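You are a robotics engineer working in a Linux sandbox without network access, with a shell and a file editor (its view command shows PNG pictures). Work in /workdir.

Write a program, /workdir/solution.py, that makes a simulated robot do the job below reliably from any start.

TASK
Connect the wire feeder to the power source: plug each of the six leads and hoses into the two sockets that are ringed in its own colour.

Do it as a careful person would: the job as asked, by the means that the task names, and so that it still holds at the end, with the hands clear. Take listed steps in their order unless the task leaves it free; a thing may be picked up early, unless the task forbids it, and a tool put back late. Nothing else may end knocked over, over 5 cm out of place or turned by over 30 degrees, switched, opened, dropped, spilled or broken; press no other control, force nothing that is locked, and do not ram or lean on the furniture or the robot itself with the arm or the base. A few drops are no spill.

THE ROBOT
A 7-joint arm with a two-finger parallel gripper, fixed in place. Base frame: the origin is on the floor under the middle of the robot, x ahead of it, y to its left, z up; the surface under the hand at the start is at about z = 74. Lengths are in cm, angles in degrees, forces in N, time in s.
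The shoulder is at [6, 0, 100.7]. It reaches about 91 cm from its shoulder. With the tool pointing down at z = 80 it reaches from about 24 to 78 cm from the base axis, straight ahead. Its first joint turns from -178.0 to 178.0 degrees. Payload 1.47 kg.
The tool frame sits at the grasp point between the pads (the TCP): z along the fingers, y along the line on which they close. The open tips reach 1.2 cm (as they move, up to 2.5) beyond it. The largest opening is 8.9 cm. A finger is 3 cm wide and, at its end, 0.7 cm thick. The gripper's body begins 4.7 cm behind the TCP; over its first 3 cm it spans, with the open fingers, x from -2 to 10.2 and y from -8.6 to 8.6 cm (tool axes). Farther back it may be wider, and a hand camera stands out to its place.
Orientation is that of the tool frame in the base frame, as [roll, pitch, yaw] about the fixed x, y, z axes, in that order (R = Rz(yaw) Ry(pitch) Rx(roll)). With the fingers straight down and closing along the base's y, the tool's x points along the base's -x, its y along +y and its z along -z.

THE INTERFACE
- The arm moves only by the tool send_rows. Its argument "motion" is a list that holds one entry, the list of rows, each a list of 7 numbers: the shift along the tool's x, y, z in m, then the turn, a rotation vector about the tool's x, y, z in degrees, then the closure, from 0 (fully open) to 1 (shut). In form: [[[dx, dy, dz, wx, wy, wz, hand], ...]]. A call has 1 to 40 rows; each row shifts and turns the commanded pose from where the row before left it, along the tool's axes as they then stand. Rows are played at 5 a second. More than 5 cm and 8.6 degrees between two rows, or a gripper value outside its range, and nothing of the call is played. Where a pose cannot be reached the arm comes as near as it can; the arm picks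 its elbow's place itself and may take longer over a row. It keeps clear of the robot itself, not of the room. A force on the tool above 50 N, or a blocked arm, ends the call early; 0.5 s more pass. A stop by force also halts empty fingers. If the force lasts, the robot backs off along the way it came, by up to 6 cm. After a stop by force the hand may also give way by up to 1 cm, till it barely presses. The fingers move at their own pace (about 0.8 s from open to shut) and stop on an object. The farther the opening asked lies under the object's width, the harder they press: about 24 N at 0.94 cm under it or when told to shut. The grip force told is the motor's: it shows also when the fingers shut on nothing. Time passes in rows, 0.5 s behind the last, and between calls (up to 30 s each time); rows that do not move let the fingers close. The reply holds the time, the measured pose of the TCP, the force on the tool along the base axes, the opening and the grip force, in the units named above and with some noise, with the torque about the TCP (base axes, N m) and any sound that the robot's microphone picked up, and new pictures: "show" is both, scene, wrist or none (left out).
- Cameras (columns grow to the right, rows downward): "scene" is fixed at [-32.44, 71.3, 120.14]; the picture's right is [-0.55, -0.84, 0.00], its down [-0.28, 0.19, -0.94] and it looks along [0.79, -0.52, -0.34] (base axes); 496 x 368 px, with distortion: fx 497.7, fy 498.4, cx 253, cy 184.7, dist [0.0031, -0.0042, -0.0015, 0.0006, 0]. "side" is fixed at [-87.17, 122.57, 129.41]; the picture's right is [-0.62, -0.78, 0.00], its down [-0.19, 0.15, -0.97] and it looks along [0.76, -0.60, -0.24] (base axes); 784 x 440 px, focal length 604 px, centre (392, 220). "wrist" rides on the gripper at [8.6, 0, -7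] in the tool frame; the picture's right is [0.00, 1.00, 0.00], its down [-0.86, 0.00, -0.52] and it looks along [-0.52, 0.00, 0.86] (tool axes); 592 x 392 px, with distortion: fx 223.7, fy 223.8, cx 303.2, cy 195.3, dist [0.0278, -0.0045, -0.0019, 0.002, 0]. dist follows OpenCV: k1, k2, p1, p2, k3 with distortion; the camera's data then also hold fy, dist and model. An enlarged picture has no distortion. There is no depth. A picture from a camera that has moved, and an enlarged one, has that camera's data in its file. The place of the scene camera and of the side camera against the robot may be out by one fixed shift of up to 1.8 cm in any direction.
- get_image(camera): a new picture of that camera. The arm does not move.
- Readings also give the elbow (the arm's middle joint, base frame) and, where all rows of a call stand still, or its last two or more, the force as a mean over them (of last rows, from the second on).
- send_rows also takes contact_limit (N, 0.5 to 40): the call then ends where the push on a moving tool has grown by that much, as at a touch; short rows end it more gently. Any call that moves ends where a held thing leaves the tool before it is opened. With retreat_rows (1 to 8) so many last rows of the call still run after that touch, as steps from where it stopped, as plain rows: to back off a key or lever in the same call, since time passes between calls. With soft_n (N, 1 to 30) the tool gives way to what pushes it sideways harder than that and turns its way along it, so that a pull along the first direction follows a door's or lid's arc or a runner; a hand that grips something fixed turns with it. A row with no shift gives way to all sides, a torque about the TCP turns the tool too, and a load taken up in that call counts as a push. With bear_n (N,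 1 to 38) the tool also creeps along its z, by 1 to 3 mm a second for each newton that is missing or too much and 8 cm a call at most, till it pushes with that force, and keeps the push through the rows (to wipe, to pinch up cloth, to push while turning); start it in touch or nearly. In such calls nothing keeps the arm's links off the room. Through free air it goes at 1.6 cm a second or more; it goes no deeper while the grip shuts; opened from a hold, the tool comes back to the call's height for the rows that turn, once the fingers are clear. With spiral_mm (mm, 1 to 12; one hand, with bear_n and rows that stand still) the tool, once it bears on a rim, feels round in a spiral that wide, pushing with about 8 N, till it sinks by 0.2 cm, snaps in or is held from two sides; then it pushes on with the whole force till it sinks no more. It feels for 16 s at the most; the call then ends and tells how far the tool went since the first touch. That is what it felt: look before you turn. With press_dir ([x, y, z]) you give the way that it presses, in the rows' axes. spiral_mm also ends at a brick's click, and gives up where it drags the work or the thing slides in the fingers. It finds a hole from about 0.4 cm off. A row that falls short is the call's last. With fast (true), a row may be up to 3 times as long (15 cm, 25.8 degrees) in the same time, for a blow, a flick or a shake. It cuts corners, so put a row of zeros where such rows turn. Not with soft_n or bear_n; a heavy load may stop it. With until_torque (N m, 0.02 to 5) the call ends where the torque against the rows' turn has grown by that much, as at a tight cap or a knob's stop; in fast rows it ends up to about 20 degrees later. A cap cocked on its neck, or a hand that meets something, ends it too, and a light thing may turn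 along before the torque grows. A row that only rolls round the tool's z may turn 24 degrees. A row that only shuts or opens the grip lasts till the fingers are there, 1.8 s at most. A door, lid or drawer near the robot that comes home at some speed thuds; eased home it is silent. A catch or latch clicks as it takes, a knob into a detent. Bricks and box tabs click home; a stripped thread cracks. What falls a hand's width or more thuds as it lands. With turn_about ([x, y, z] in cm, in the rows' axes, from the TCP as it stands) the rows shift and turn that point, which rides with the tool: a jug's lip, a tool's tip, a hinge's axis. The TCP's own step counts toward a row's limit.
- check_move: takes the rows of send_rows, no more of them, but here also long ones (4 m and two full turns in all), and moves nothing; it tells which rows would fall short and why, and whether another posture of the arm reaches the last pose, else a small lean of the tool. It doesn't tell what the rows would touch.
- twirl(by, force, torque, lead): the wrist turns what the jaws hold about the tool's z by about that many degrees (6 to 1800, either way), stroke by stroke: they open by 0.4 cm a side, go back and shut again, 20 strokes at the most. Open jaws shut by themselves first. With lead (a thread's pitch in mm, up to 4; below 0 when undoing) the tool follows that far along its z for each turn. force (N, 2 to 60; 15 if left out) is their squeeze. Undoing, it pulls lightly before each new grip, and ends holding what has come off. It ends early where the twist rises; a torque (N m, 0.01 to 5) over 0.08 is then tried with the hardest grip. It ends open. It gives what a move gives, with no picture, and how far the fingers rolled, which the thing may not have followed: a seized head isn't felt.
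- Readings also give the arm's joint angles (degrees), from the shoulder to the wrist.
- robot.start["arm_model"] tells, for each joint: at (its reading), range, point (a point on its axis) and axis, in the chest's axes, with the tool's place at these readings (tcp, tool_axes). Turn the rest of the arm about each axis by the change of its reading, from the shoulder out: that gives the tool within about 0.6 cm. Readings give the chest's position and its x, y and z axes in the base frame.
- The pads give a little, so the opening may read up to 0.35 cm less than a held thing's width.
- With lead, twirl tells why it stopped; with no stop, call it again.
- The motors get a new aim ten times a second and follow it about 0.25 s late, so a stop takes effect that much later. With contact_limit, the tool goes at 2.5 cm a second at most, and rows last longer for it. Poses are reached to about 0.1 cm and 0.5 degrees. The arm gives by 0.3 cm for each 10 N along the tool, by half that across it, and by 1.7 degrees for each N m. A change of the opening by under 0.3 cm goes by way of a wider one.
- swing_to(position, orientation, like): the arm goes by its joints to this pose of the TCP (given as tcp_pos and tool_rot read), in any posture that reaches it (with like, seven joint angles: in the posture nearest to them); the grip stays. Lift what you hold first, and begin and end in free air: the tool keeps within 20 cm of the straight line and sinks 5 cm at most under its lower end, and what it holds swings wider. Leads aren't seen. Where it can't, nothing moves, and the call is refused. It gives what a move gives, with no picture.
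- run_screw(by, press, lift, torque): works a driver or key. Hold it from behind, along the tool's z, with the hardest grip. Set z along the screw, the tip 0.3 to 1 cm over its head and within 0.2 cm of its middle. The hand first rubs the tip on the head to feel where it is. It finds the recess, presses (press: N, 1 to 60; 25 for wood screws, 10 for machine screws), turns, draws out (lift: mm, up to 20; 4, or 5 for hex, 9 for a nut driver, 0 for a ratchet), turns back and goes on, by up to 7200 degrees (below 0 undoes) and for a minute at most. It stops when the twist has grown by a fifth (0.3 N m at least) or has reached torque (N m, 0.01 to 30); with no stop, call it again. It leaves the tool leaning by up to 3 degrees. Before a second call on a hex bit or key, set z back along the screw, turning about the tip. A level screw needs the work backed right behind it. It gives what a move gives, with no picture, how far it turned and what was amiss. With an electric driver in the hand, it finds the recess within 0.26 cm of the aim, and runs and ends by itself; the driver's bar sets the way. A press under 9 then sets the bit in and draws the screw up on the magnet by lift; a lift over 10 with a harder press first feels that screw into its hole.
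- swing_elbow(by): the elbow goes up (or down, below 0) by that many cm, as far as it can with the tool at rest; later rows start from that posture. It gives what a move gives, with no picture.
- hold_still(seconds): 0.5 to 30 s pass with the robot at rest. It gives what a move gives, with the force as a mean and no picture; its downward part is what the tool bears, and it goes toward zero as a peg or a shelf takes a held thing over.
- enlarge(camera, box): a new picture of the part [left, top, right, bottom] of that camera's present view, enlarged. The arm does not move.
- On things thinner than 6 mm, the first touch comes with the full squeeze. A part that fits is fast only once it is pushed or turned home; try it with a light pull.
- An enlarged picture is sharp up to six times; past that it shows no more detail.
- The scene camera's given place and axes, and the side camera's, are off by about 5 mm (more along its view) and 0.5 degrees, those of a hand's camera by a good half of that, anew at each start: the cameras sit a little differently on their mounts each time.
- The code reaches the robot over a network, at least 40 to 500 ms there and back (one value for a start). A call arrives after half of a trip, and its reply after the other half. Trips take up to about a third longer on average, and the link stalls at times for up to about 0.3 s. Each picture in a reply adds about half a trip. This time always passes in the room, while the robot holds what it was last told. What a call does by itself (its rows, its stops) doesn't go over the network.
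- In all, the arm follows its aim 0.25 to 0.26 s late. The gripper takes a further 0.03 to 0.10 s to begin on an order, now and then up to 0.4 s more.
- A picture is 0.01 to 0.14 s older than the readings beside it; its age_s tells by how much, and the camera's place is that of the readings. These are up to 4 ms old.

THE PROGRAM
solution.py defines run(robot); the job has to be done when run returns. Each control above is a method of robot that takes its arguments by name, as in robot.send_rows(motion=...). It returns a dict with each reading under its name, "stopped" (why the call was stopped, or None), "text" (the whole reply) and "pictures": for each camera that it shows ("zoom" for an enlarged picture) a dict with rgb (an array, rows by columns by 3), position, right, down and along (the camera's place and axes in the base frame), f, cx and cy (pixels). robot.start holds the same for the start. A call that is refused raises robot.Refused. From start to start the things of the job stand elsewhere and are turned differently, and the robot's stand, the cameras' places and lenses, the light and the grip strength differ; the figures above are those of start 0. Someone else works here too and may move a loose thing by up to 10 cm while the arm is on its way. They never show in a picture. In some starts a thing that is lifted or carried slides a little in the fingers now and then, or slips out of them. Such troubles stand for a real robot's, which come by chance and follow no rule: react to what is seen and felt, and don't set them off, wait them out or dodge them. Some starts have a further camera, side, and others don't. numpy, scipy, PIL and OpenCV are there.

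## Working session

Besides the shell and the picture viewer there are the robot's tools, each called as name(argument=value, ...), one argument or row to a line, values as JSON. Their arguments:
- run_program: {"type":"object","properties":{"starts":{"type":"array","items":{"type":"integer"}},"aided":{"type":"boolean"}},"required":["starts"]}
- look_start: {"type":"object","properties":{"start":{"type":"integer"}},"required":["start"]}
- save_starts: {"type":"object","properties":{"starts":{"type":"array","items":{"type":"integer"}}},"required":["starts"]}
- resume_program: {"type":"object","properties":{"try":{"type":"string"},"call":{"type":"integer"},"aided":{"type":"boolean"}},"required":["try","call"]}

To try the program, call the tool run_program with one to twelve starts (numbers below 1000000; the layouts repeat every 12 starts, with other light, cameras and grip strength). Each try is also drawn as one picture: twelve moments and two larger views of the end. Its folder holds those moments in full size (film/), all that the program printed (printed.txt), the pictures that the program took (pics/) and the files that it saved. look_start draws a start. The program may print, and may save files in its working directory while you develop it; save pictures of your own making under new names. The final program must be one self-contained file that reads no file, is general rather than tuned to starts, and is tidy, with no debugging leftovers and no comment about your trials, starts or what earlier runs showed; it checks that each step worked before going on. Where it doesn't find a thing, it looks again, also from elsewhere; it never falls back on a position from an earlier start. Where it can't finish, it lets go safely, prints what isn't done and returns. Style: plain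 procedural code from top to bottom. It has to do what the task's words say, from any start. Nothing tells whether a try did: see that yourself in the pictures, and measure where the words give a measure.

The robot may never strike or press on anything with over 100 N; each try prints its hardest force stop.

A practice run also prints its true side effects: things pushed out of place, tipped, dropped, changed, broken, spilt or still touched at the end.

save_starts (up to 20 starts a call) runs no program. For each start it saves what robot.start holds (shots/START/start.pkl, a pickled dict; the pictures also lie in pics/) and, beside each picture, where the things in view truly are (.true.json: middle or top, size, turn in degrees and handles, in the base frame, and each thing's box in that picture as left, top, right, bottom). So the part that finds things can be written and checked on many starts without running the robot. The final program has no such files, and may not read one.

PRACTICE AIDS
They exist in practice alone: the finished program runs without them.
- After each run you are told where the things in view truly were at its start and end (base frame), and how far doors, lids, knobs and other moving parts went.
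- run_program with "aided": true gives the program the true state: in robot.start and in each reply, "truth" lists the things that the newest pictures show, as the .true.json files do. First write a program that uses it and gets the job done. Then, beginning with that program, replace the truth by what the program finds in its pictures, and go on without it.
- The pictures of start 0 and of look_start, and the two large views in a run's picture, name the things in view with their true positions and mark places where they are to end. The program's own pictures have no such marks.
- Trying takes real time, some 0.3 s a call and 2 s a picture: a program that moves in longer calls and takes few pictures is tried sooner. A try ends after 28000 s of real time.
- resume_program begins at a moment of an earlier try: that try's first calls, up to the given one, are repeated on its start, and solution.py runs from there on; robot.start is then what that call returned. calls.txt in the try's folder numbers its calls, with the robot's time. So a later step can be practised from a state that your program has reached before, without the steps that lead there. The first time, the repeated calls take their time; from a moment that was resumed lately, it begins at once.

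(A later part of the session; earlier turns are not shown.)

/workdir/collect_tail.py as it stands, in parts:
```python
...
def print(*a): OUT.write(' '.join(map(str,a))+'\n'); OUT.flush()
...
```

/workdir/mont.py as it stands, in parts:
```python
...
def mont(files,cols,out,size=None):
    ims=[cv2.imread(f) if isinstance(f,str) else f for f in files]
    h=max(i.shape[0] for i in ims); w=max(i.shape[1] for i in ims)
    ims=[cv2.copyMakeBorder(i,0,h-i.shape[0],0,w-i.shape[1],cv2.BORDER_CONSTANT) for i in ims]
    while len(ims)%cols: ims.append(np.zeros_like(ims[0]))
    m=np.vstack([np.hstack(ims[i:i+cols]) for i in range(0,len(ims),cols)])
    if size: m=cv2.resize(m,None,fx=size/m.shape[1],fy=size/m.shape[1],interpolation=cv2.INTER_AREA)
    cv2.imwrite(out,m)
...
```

run_program(
  starts=[300,301,302,303,304,305,306,307,308,309,310,311],
  aided=false,
)

```text
start 300: the program ran to its end; ended at 713 s after 288 calls; force stops 0; side effects: none; picture: runs/030_start300/film.png
truly, at the start (base frame, cm): black weld lead middle [37.1, 7.2, 74.5]; black plug middle [30.6, 39.7, 75.0], turned 16.0 degrees; black plug middle [38.5, -25.9, 74.9], turned -3.0 degrees; green gas hose middle [33.6, 17.1, 74.4]; green plug middle [33.3, 50.3, 74.9], turned 0.0 degrees; green plug middle [35.6, -15.8, 74.9], turned 14.0 degrees; blue water hose middle [45.8, -4.5, 74.5]; blue plug middle [40.2, 27.8, 74.9], turned -1.0 degrees; blue plug middle [52.7, -36.7, 74.9], turned 9.0 degrees; red water hose middle [44.1, 17.7, 74.5]; red plug middle [45.4, 50.9, 74.9], turned -1.0 degrees; red plug middle [44.2, -15.3, 74.9], turned 9.0 degrees; yellow motor lead middle [47.5, 7.3, 74.4]; yellow plug middle [46.6, 40.2, 74.9], turned 1.0 degrees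; yellow plug middle [48.0, -25.6, 74.9], turned 5.0 degrees; purple sensor lead middle [50.7, 19.9, 74.4]
truly, at the end (base frame, cm): black weld lead middle [41.4, 20.2, 76.1]; black plug middle [55.5, 42.8, 78.7], turned -89.0 degrees; black plug middle [53.7, -1.9, 78.7], turned 92.0 degrees; green gas hose middle [39.1, 20.9, 75.9]; green plug middle [55.4, 37.9, 78.7], turned -90.0 degrees; green plug middle [53.4, 3.0, 78.8], turned 93.0 degrees; blue water hose middle [43.8, 7.2, 76.3]; blue plug middle [55.3, 32.8, 78.8], turned -89.0 degrees; blue plug middle [54.4, -16.9, 78.8], turned 91.0 degrees; red water hose middle [40.7, 13.3, 75.9]; red plug middle [55.2, 27.9, 78.8], turned -91.0 degrees; red plug middle [53.9, -6.9, 78.8], turned 92.0 degrees; yellow motor lead middle [42.9, 2.0, 76.2]; yellow plug middle [55.1, 22.9, 78.8], turned -91.0 degrees; yellow plug middle [54.5, -21.9, 78.8], turned 92.0 degrees; purple sensor lead middle [42.2, 4.9, 76.3]

start 301: the program ran to its end; ended at 778 s after 278 calls; force stops 0; side effects: none; picture: runs/030_start301/film.png
truly, at the start (base frame, cm): black weld lead middle [41.2, 20.7, 74.8]; black plug middle [22.5, 48.2, 75.0], turned 35.0 degrees; black plug middle [62.9, -4.3, 74.9], turned 48.0 degrees; green gas hose middle [25.7, 45.9, 77.5]; green plug middle [2.8, 48.5, 74.9], turned 54.0 degrees; green plug middle [29.7, 68.8, 83.7], turned -166.0 degrees; blue water hose middle [42.1, 23.4, 74.4]; blue plug middle [17.6, 45.8, 74.9], turned 48.0 degrees; blue plug middle [66.5, 0.8, 74.9], turned 47.0 degrees; red water hose middle [35.6, 35.9, 74.4]; red plug middle [12.1, 59.4, 74.9], turned 48.0 degrees; red plug middle [58.8, 12.1, 74.9], turned 45.0 degrees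; yellow motor lead middle [49.0, 29.7, 74.4]; yellow plug middle [23.9, 51.3, 74.9], turned 49.0 degrees; yellow plug middle [74.1, 8.2, 74.9], turned 49.0 degrees; purple sensor lead middle [38.9, 43.3, 74.4]
truly, at the end (base frame, cm): black weld lead middle [34.6, 37.9, 76.7]; black plug middle [26.0, 62.9, 78.8], turned -43.0 degrees; black plug middle [57.1, 32.8, 78.8], turned 138.0 degrees; green gas hose middle [34.5, 40.2, 77.2]; green plug middle [29.5, 59.4, 78.8], turned -43.0 degrees; green plug middle [53.3, 36.1, 78.8], turned 136.0 degrees; blue water hose middle [42.6, 30.6, 76.3]; blue plug middle [33.0, 55.9, 78.8], turned -44.0 degrees; blue plug middle [68.2, 22.7, 78.8], turned 138.0 degrees; red water hose middle [37.6, 36.5, 75.9]; red plug middle [36.6, 52.4, 78.8], turned -44.0 degrees; red plug middle [60.7, 29.4, 78.7], turned 28.0 degrees; yellow motor lead middle [47.0, 26.4, 75.7]; yellow plug middle [40.0, 48.8, 78.8], turned -45.0 degrees; yellow plug middle [71.8, 19.3, 78.8], turned 138.0 degrees; purple sensor lead middle [44.2, 33.6, 76.1]

start 302: the program ran to its end; ended at 687 s after 267 calls; force stops 0; side effects: none; picture: runs/030_start302/film.png
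truly, at the start (base frame, cm): black weld lead middle [43.5, -24.2, 74.4]; black plug middle [43.4, 9.1, 74.9], turned 0.0 degrees; black plug middle [43.8, -57.5, 74.9], turned 0.0 degrees; green gas hose middle [47.1, -8.1, 74.4]; green plug middle [46.6, 25.1, 74.9], turned 1.0 degrees; green plug middle [47.5, -41.3, 74.9], turned 1.0 degrees; blue water hose middle [50.9, -21.0, 74.4]; blue plug middle [52.3, 12.2, 74.9], turned -3.0 degrees; blue plug middle [49.4, -54.1, 74.9], turned -3.0 degrees; red water hose middle [54.5, -6.5, 74.4]; red plug middle [56.0, 26.7, 74.9], turned -3.0 degrees; red plug middle [53.0, -39.7, 74.9], turned -3.0 degrees; yellow motor lead middle [58.1, -23.7, 74.4]; yellow plug middle [59.2, 9.4, 74.9], turned -2.0 degrees; yellow plug middle [56.9, -56.8, 74.9], turned -2.0 degrees; purple sensor lead middle [62.5, -15.7, 74.4]
truly, at the end (base frame, cm): black weld lead middle [53.9, -4.1, 76.7]; black plug middle [68.5, 17.2, 78.8], turned -90.0 degrees; black plug middle [67.0, -26.9, 78.8], turned 81.0 degrees; green gas hose middle [52.3, -4.3, 76.4]; green plug middle [68.4, 12.2, 78.7], turned -90.0 degrees; green plug middle [67.7, -22.0, 78.8], turned 81.0 degrees; blue water hose middle [54.5, -15.9, 76.5]; blue plug middle [68.4, 7.2, 78.7], turned -89.0 degrees; blue plug middle [64.5, -41.6, 78.8], turned 80.0 degrees; red water hose middle [52.0, -12.0, 75.9]; red plug middle [68.4, 2.2, 78.8], turned -90.0 degrees; red plug middle [66.1, -31.8, 78.8], turned 80.0 degrees; yellow motor lead middle [52.7, -23.8, 75.8]; yellow plug middle [68.3, -2.8, 78.8], turned -90.0 degrees; yellow plug middle [63.6, -46.6, 78.8], turned 81.0 degrees; purple sensor lead middle [54.3, -16.8, 76.5]

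start 303: the program ran to its end; ended at 792 s after 287 calls; force stops 0; side effects: none; picture: runs/030_start303/film.png
truly, at the start (base frame, cm): black weld lead middle [38.2, 6.9, 74.4]; black plug middle [38.8, 40.2, 74.9], turned -1.0 degrees; black plug middle [37.8, -26.4, 74.9], turned -1.0 degrees; green gas hose middle [43.1, 13.3, 74.4]; green plug middle [44.2, 46.5, 74.9], turned -2.0 degrees; green plug middle [41.9, -19.8, 74.9], turned -2.0 degrees; blue water hose middle [46.5, -4.0, 74.4]; blue plug middle [47.1, 29.2, 74.9], turned -1.0 degrees; blue plug middle [46.0, -37.2, 74.9], turned -1.0 degrees; red water hose middle [61.9, 22.6, 74.4]; red plug middle [65.8, 55.5, 74.9], turned -14.0 degrees; red plug middle [59.0, -10.5, 74.9], turned -6.0 degrees; yellow motor lead middle [52.6, 9.1, 74.4]; yellow plug middle [53.0, 42.2, 74.9], turned -1.0 degrees; yellow plug middle [52.2, -24.0, 74.9], turned -1.0 degrees; purple sensor lead middle [57.4, 10.0, 74.4]
truly, at the end (base frame, cm): black weld lead middle [47.6, 14.6, 76.9]; black plug middle [59.5, 37.6, 78.8], turned -90.0 degrees; black plug middle [62.0, -7.1, 78.8], turned 95.0 degrees; green gas hose middle [45.2, 15.0, 75.9]; green plug middle [59.4, 32.6, 78.7], turned -90.0 degrees; green plug middle [61.4, -2.2, 78.8], turned 95.0 degrees; blue water hose middle [50.0, 2.5, 76.5]; blue plug middle [59.3, 27.6, 78.8], turned -89.0 degrees; blue plug middle [63.3, -22.0, 78.8], turned 94.0 degrees; red water hose middle [47.7, 7.9, 75.7]; red plug middle [59.2, 22.7, 78.7], turned -91.0 degrees; red plug middle [62.4, -12.2, 78.8], turned 95.0 degrees; yellow motor lead middle [49.8, -4.2, 76.0]; yellow plug middle [59.1, 17.6, 78.7], turned -91.0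 degrees; yellow plug middle [63.6, -27.1, 78.8], turned 106.0 degrees; purple sensor lead middle [48.7, 0.3, 76.1]

start 304: the program ran to its end; ended at 827 s after 319 calls; force stops 0; side effects: none; picture: runs/030_start304/film.png
truly, at the start (base frame, cm): black weld lead middle [34.9, 21.5, 74.4]; black plug middle [10.9, 44.6, 74.9], turned 46.0 degrees; black plug middle [59.1, -1.5, 74.9], turned 47.0 degrees; green gas hose middle [28.8, 30.5, 74.4]; green plug middle [4.7, 53.3, 74.9], turned 45.0 degrees; green plug middle [55.7, 11.7, 74.9], turned 67.0 degrees; blue water hose middle [45.4, 26.2, 74.7]; blue plug middle [31.1, 55.8, 74.9], turned 23.0 degrees; blue plug middle [66.6, 1.9, 74.9], turned 58.0 degrees; red water hose middle [30.8, 32.6, 74.4]; red plug middle [8.0, 56.4, 74.9], turned 43.0 degrees; red plug middle [57.7, 14.1, 74.9], turned 65.0 degrees; yellow motor lead middle [46.6, 30.5, 74.4]; yellow plug middle [22.9, 53.5, 74.9], turned 46.0 degrees; yellow plug middle [70.4, 7.4, 74.9], turned 46.0 degrees; purple sensor lead middle [43.9, 38.8, 74.4]
truly, at the end (base frame, cm): black weld lead middle [30.3, 37.3, 76.7]; black plug middle [24.4, 62.2, 78.8], turned -41.0 degrees; black plug middle [56.0, 31.9, 78.8], turned 131.0 degrees; green gas hose middle [29.6, 35.6, 76.4]; green plug middle [28.1, 58.9, 78.7], turned -41.0 degrees; green plug middle [52.7, 35.6, 78.8], turned 132.0 degrees; blue water hose middle [40.7, 29.4, 76.3]; blue plug middle [31.9, 55.6, 78.8], turned -40.0 degrees; blue plug middle [65.8, 20.6, 78.8], turned 130.0 degrees; red water hose middle [35.2, 31.5, 75.9]; red plug middle [35.6, 52.3, 78.8], turned -41.0 degrees; red plug middle [59.2, 28.1, 78.8], turned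 131.0 degrees; yellow motor lead middle [44.5, 23.8, 75.7]; yellow plug middle [39.3, 49.0, 78.7], turned -41.0 degrees; yellow plug middle [69.0, 16.7, 78.8], turned 131.0 degrees; purple sensor lead middle [39.3, 28.4, 76.0]

start 305: the program ran to its end; ended at 789 s after 303 calls; force stops 0; side effects: none; picture: runs/030_start305/film.png
truly, at the start (base frame, cm): black weld lead middle [36.6, -1.4, 74.4]; black plug middle [36.6, 31.9, 74.9], turned 0.0 degrees; black plug middle [36.8, -34.7, 74.9], turned 0.0 degrees; green gas hose middle [41.8, 10.8, 74.4]; green plug middle [40.6, 44.0, 74.9], turned 2.0 degrees; green plug middle [43.0, -22.3, 74.9], turned 2.0 degrees; blue water hose middle [58.2, -10.7, 74.5]; blue plug middle [59.1, 22.3, 74.9], turned -8.0 degrees; blue plug middle [58.5, -43.8, 74.9], turned -1.0 degrees; red water hose middle [48.4, 7.4, 74.4]; red plug middle [48.6, 40.6, 74.9], turned 0.0 degrees; red plug middle [48.2, -25.7, 74.9], turned 0.0 degrees; yellow motor lead middle [51.5, -1.1, 74.4]; yellow plug middle [51.8, 32.0, 74.9], turned -1.0 degrees; yellow plug middle [51.1, -34.2, 74.9], turned -1.0 degrees; purple sensor lead middle [59.8, 7.4, 74.4]
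truly, at the end (base frame, cm): black weld lead middle [47.6, 12.9, 76.5]; black plug middle [64.3, 33.5, 78.7], turned -88.0 degrees; black plug middle [58.6, -9.3, 78.8], turned 88.0 degrees; green gas hose middle [46.1, 11.5, 75.8]; green plug middle [64.3, 28.5, 78.7], turned -88.0 degrees; green plug middle [58.6, -4.3, 78.7], turned 89.0 degrees; blue water hose middle [49.7, 0.5, 76.1]; blue plug middle [64.4, 23.5, 78.8], turned -88.0 degrees; blue plug middle [58.1, -24.3, 78.8], turned 88.0 degrees; red water hose middle [45.9, 4.0, 75.9]; red plug middle [64.5, 18.5, 78.7], turned -89.0 degrees; red plug middle [58.3, -14.3, 78.8], turned 88.0 degrees; yellow motor lead middle [49.6, -4.8, 75.6]; yellow plug middle [64.5, 13.5, 78.8], turned -89.0 degrees; yellow plug middle [57.9, -29.3, 78.7], turned 88.0 degrees; purple sensor lead middle [52.5, 1.3, 75.8]

start 306: the program ran to its end; ended at 865 s after 281 calls; force stops 0; side effects: none; picture: runs/030_start306/film.png
truly, at the start (base frame, cm): black weld lead middle [40.1, -19.1, 74.4]; black plug middle [37.7, 14.1, 74.9], turned 4.0 degrees; black plug middle [42.5, -52.3, 74.9], turned 4.0 degrees; green gas hose middle [45.5, -3.9, 74.7]; green plug middle [42.6, 28.2, 74.9], turned 0.0 degrees; green plug middle [62.6, -28.8, 74.9], turned 62.0 degrees; blue water hose middle [46.0, -27.3, 74.4]; blue plug middle [44.7, 5.8, 74.9], turned 6.0 degrees; blue plug middle [46.5, -60.6, 74.9], turned 1.0 degrees; red water hose middle [50.1, -8.9, 74.4]; red plug middle [49.9, 24.3, 74.9], turned 0.0 degrees; red plug middle [50.3, -42.1, 74.9], turned 0.0 degrees; yellow motor lead middle [57.3, -23.4, 74.5]; yellow plug middle [47.4, 6.4, 74.9], turned 41.0 degrees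; yellow plug middle [57.4, -56.2, 74.9], turned -2.0 degrees; purple sensor lead middle [58.2, -11.4, 74.4]
truly, at the end (base frame, cm): black weld lead middle [50.1, -4.9, 76.5]; black plug middle [63.0, 16.8, 78.8], turned -86.0 degrees; black plug middle [65.2, -27.1, 78.7], turned 77.0 degrees; green gas hose middle [49.0, -4.3, 76.3]; green plug middle [63.3, 11.8, 78.7], turned -85.0 degrees; green plug middle [66.1, -22.2, 78.8], turned 77.0 degrees; blue water hose middle [50.4, -16.7, 76.5]; blue plug middle [63.6, 6.8, 78.8], turned -86.0 degrees; blue plug middle [61.9, -41.7, 78.8], turned 77.0 degrees; red water hose middle [48.5, -12.6, 75.8]; red plug middle [63.9, 1.8, 78.7], turned -87.0 degrees; red plug middle [64.0, -32.0, 78.8], turned 77.0 degrees; yellow motor lead middle [48.8, -23.8, 75.7]; yellow plug middle [64.1, -3.2, 78.7], turned -86.0 degrees; yellow plug middle [60.7, -46.6, 78.7], turned 79.0 degrees; purple sensor lead middle [53.0, -16.4, 76.4]

start 307: the program ran to its end; ended at 648 s after 258 calls; force stops 0; side effects: none; picture: runs/030_start307/film.png
truly, at the start (base frame, cm): black weld lead middle [37.6, -16.3, 74.4]; black plug middle [36.6, 17.0, 74.9], turned 2.0 degrees; black plug middle [38.7, -49.6, 74.9], turned 2.0 degrees; green gas hose middle [44.8, 3.4, 74.4]; green plug middle [47.0, 36.5, 74.9], turned -5.0 degrees; green plug middle [41.9, -29.5, 74.9], turned -1.0 degrees; blue water hose middle [43.1, -4.2, 74.5]; blue plug middle [42.6, 28.3, 74.9], turned -8.0 degrees; blue plug middle [44.5, -36.7, 74.9], turned -12.0 degrees; red water hose middle [51.6, -4.1, 74.4]; red plug middle [53.0, 29.1, 74.9], turned -3.0 degrees; red plug middle [50.1, -37.3, 74.9],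 turned -3.0 degrees; yellow motor lead middle [55.4, -23.9, 74.4]; yellow plug middle [60.8, 8.7, 74.9], turned -9.0 degrees; yellow plug middle [50.1, -56.6, 74.9], turned -9.0 degrees; purple sensor lead middle [61.3, -2.9, 74.4]
truly, at the end (base frame, cm): black weld lead middle [53.2, 1.7, 76.6]; black plug middle [67.9, 22.5, 78.8], turned -91.0 degrees; black plug middle [66.8, -19.3, 78.8], turned 91.0 degrees; green gas hose middle [51.3, 1.8, 75.9]; green plug middle [67.7, 17.5, 78.7], turned -91.0 degrees; green plug middle [66.6, -14.4, 78.8], turned 91.0 degrees; blue water hose middle [54.9, -10.9, 76.7]; blue plug middle [67.6, 12.5, 78.8], turned -91.0 degrees; blue plug middle [67.0, -34.3, 78.8], turned 90.0 degrees; red water hose middle [51.5, -7.7, 75.8]; red plug middle [67.5, 7.6, 78.8], turned -91.0 degrees; red plug middle [66.8, -24.3, 78.8], turned 91.0 degrees; yellow motor lead middle [54.1, -19.3, 75.8]; yellow plug middle [67.3, 2.5, 78.8], turned -91.0 degrees; yellow plug middle [67.0, -39.4, 78.8], turned 91.0 degrees; purple sensor lead middle [52.2, -11.7, 75.7]

start 308: the program ran to its end; ended at 629 s after 251 calls; force stops 0; side effects: none; picture: runs/030_start308/film.png
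truly, at the start (base frame, cm): black weld lead middle [45.5, -17.4, 74.4]; black plug middle [43.5, 15.8, 74.9], turned 4.0 degrees; black plug middle [47.6, -50.7, 74.9], turned 4.0 degrees; green gas hose middle [49.7, 0.9, 74.4]; green plug middle [50.8, 34.0, 74.9], turned -2.0 degrees; green plug middle [48.6, -32.3, 74.9], turned -2.0 degrees; blue water hose middle [58.2, -14.6, 74.5]; blue plug middle [52.0, 18.0, 74.9], turned 7.0 degrees; blue plug middle [64.4, -47.2, 74.9], turned 11.0 degrees; red water hose middle [55.7, 2.5, 74.5]; red plug middle [55.0, 35.7, 74.9], turned -1.0 degrees; red plug middle [54.7, -30.5, 74.9], turned -4.0 degrees; yellow motor lead middle [58.7, -11.8, 74.4]; yellow plug middle [59.9, 21.2, 74.9], turned -4.0 degrees; yellow plug middle [57.3, -44.8, 74.9], turned -3.0 degrees; purple sensor lead middle [62.5, 4.2, 74.4]
truly, at the end (base frame, cm): black weld lead middle [55.0, 5.6, 76.6]; black plug middle [68.5, 26.8, 78.8], turned -86.0 degrees; black plug middle [70.3, -15.5, 78.7], turned 81.0 degrees; green gas hose middle [53.9, 5.9, 76.0]; green plug middle [68.8, 21.8, 78.8], turned -86.0 degrees; green plug middle [70.9, -10.6, 78.8], turned 82.0 degrees; blue water hose middle [55.9, -6.5, 76.1]; blue plug middle [69.1, 16.8, 78.8], turned -85.0 degrees; blue plug middle [68.1, -30.3, 78.8], turned 81.0 degrees; red water hose middle [54.8, -0.4, 75.9]; red plug middle [69.5, 11.9, 78.7], turned -86.0 degrees; red plug middle [69.5, -20.4, 78.8], turned 81.0 degrees; yellow motor lead middle [56.0, -12.3, 75.9]; yellow plug middle [69.7, 6.9, 78.8], turned -86.0 degrees; yellow plug middle [67.2, -35.3, 78.8], turned 82.0 degrees; purple sensor lead middle [55.5, -8.8, 76.3]

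start 309: the program ran to its end; ended at 657 s after 249 calls; force stops 0; side effects: none; picture: runs/030_start309/film.png
truly, at the start (base frame, cm): black weld lead middle [39.4, -18.1, 74.4]; black plug middle [39.5, 15.2, 74.9], turned 0.0 degrees; black plug middle [39.4, -51.4, 74.9], turned 0.0 degrees; green gas hose middle [43.3, -5.3, 74.4]; green plug middle [44.4, 27.9, 74.9], turned -4.0 degrees; green plug middle [42.5, -38.5, 74.9], turned -2.0 degrees; blue water hose middle [50.8, -24.4, 74.5]; blue plug middle [60.5, -28.9, 74.9], turned 172.0 degrees; blue plug middle [46.5, -50.9, 74.9], turned 1.0 degrees; red water hose middle [57.9, -2.3, 74.7]; red plug middle [51.4, 30.0, 74.9], turned 4.0 degrees; red plug middle [60.6, -34.5, 74.9], turned -13.0 degrees; yellow motor lead middle [49.3, -19.8, 74.6]; yellow plug middle [44.3, -25.1, 75.2], turned -161.0 degrees; yellow plug middle [52.1, -45.4, 74.9], turned -2.0 degrees; purple sensor lead middle [57.0, -6.5, 74.4]
truly, at the end (base frame, cm): black weld lead middle [49.3, 0.6, 76.9]; black plug middle [59.5, 21.8, 78.8], turned -77.0 degrees; black plug middle [66.3, -20.7, 78.8], turned 90.0 degrees; green gas hose middle [47.5, -0.1, 76.0]; green plug middle [60.5, 16.9, 78.7], turned -77.0 degrees; green plug middle [66.1, -15.7, 78.8], turned 91.0 degrees; blue water hose middle [53.3, -14.7, 77.1]; blue plug middle [61.6, 11.9, 78.9], turned -76.0 degrees; blue plug middle [66.6, -35.7, 78.8], turned 92.0 degrees; red water hose middle [55.5, -8.5, 76.0]; red plug middle [62.8, 7.2, 78.7], turned -79.0 degrees; red plug middle [66.4, -25.8, 78.8], turned 82.0 degrees; yellow motor lead middle [54.0, -19.5, 76.5]; yellow plug middle [66.7, -40.7, 78.7],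 turned 91.0 degrees; yellow plug middle [63.8, 2.2, 78.8], turned 105.0 degrees; purple sensor lead middle [57.9, -10.0, 75.5]

start 310: the program ran to its end; ended at 722 s after 281 calls; force stops 0; side effects: none; picture: runs/030_start310/film.png
truly, at the start (base frame, cm): black weld lead middle [44.5, -12.8, 74.4]; black plug middle [43.5, 20.5, 74.9], turned 2.0 degrees; black plug middle [46.0, -46.1, 74.9], turned 5.0 degrees; green gas hose middle [47.2, -4.3, 74.4]; green plug middle [47.6, 29.0, 74.9], turned -1.0 degrees; green plug middle [47.2, -37.4, 74.9], turned 2.0 degrees; blue water hose middle [51.0, -16.6, 74.4]; blue plug middle [51.7, 16.5, 74.9], turned -1.0 degrees; blue plug middle [50.3, -49.8, 74.9], turned -1.0 degrees; red water hose middle [57.8, 4.2, 74.4]; red plug middle [62.0, 37.2, 74.9], turned -7.0 degrees; red plug middle [53.6, -28.7, 74.9], turned -7.0 degrees; yellow motor lead middle [67.5, -13.9, 74.4]; yellow plug middle [69.1, 19.1, 74.9], turned -3.0 degrees; yellow plug middle [65.9, -47.0, 74.9], turned -3.0 degrees; purple sensor lead middle [60.9, -16.2, 74.4]
truly, at the end (base frame, cm): black weld lead middle [56.4, -1.3, 76.5]; black plug middle [71.9, 20.6, 78.7], turned -88.0 degrees; black plug middle [67.7, -23.9, 78.8], turned 90.0 degrees; green gas hose middle [54.3, -2.1, 76.1]; green plug middle [72.0, 15.6, 78.7], turned -89.0 degrees; green plug middle [67.5, -18.9, 78.7], turned 91.0 degrees; blue water hose middle [58.2, -13.8, 76.5]; blue plug middle [72.1, 10.5, 78.8], turned -87.0 degrees; blue plug middle [67.7, -38.8, 78.8], turned 89.0 degrees; red water hose middle [54.9, -9.8, 75.8]; red plug middle [72.3, 5.6, 78.8], turned -89.0 degrees; red plug middle [67.6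, -28.9, 78.8], turned 90.0 degrees; yellow motor lead middle [57.1, -21.4, 76.1]; yellow plug middle [72.3, 0.6, 78.8], turned -88.0 degrees; yellow plug middle [67.7, -43.9, 78.8], turned 91.0 degrees; purple sensor lead middle [55.8, -20.4, 76.0]

start 311: the program ran to its end; ended at 726 s after 282 calls; force stops 0; side effects: none; picture: runs/030_start311/film.png
truly, at the start (base frame, cm): black weld lead middle [37.0, 22.9, 74.4]; black plug middle [13.3, 46.4, 74.9], turned 47.0 degrees; black plug middle [60.3, -0.9, 74.9], turned 44.0 degrees; green gas hose middle [25.7, 38.0, 74.4]; green plug middle [1.2, 60.4, 74.9], turned 47.0 degrees; green plug middle [49.7, 15.0, 74.9], turned 47.0 degrees; blue water hose middle [42.3, 26.5, 74.8]; blue plug middle [13.8, 43.0, 75.0], turned 156.0 degrees; blue plug middle [66.7, 4.4, 74.9], turned 143.0 degrees; red water hose middle [34.2, 34.0, 74.5]; red plug middle [12.7, 58.5, 74.9], turned 29.0 degrees; red plug middle [57.7, 11.1, 74.9], turned 40.0 degrees; yellow motor lead middle [42.7, 38.1, 74.4]; yellow plug middle [19.9, 62.1, 74.9], turned 44.0 degrees; yellow plug middle [65.5, 14.1, 74.9], turned 44.0 degrees; purple sensor lead middle [37.3, 50.8, 74.4]
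truly, at the end (base frame, cm): black weld lead middle [31.8, 45.6, 77.0]; black plug middle [24.2, 68.9, 78.8], turned -47.0 degrees; black plug middle [58.3, 42.2, 78.8], turned 134.0 degrees; green gas hose middle [30.6, 43.7, 76.4]; green plug middle [27.5, 65.2, 78.8], turned -48.0 degrees; green plug middle [54.7, 45.6, 78.8], turned 135.0 degrees; blue water hose middle [44.3, 38.2, 77.0]; blue plug middle [30.8, 61.4, 78.8], turned -52.0 degrees; blue plug middle [68.8, 31.5, 78.7], turned -155.0 degrees; red water hose middle [35.9, 41.9, 76.5]; red plug middle [34.1, 57.7, 78.8], turned -49.0 degrees; red plug middle [61.7, 38.6, 78.8], turned 134.0 degrees; yellow motor lead middle [45.6, 31.6, 75.7]; yellow plug middle [37.4, 53.9, 78.7], turned -48.0 degrees; yellow plug middle [72.3, 27.9, 78.8], turned 134.0 degrees; purple sensor lead middle [40.4, 35.1, 75.6]
```

```bash
cd /workdir && cmp solution.py final_v8.py && echo same && wc -c runs/030_*/printed.txt | head -13; ls runs/030_start300 runs/030_start300/film; ls runs/030_start300/pics | tail -8; head -3 runs/030_start300/calls.txt | cut -c1-250; tail -3 runs/030_start300/calls.txt | cut -c1-250; grep -il "thud\|pop\|left the tool" runs/030_*/calls.txt
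```

```text
same
0 runs/030_start300/printed.txt
0 runs/030_start301/printed.txt
0 runs/030_start302/printed.txt
0 runs/030_start303/printed.txt
0 runs/030_start304/printed.txt
0 runs/030_start305/printed.txt
0 runs/030_start306/printed.txt
0 runs/030_start307/printed.txt
0 runs/030_start308/printed.txt
0 runs/030_start309/printed.txt
0 runs/030_start310/printed.txt
0 runs/030_start311/printed.txt
0 total
runs/030_start300:
calls.txt
film
film.png
pics
printed.txt
solution.py

runs/030_start300/film:
00_0s.png
01_29s.png
02_58s.png
03_104s.png
04_138s.png
05_178s.png
06_227s.png
07_282s.png
08_362s.png
09_476s.png
10_591s.png
11_713s.png
326_zoom.json
326_zoom.png
328_zoom.json
328_zoom.png
330_zoom.json
330_zoom.png
332_zoom.json
332_zoom.png
1 4.4 s send_rows
2 5.2 s send_rows
3 8.4 s send_rows
286 709.7 s send_rows
287 709.8 s enlarge
288 712.6 s send_rows
```

```bash
cd /workdir && cmp solution.py final_v8.py && echo same && ls runs | tail -15 && ls runs/030_start300 runs/030_start300/film && ls runs/030_start300/pics | tail -12 && cat mont.py
```

```text
same
027_start251
028_start240
029_start240
030_start300
030_start301
030_start302
030_start303
030_start304
030_start305
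030_start306
030_start307
030_start308
030_start309
030_start310
030_start311
runs/030_start300:
calls.txt
film
film.png
pics
printed.txt
solution.py

runs/030_start300/film:
00_0s.png
01_29s.png
02_58s.png
03_104s.png
04_138s.png
05_178s.png
06_227s.png
07_282s.png
08_362s.png
09_476s.png
10_591s.png
11_713s.png
310_zoom.json
310_zoom.png
317_zoom.json
317_zoom.png
326_zoom.json
326_zoom.png
328_zoom.json
328_zoom.png
330_zoom.json
330_zoom.png
332_zoom.json
332_zoom.png
import sys,cv2,numpy as np
def mont(files,cols,out,size=None):
    ims=[cv2.imread(f) if isinstance(f,str) else f for f in files]
    h=max(i.shape[0] for i in ims); w=max(i.shape[1] for i in ims)
    ims=[cv2.copyMakeBorder(i,0,h-i.shape[0],0,w-i.shape[1],cv2.BORDER_CONSTANT) for i in ims]
    while len(ims)%cols: ims.append(np.zeros_like(ims[0]))
    m=np.vstack([np.hstack(ims[i:i+cols]) for i in range(0,len(ims),cols)])
    if size: m=cv2.resize(m,None,fx=size/m.shape[1],fy=size/m.shape[1],interpolation=cv2.INTER_AREA)
    cv2.imwrite(out,m)
if __name__=='__main__':
    mont(sys.argv[2:],int(sys.argv[1]),'v/m.png')
```

```bash
cd /workdir && python3 -c "
from mont import mont
import glob,cv2
fs=[sorted(glob.glob(f'runs/030_start{s}/film/11_*.png'))[0] for s in range(300,312)]
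print(cv2.imread(fs[0]).shape, cv2.imread('runs/030_start300/film.png').shape)
mont(fs,4,'v/m.png',2000)
for k,rg in enumerate([range(300,304),range(304,308),range(308,312)]):
    fs=[]
    for s in rg:
        fs+=sorted(glob.glob(f'runs/030_start{s}/pics/*_zoom.png'))[-4:]
    print(cv2.imread(fs[0]).shape)
    mont(fs,4,f'v/z{k}.png',2000)
"
```

```text
(400, 640, 3) (1000, 1280, 3)
(393, 592, 3)
(393, 592, 3)
(393, 592, 3)
```

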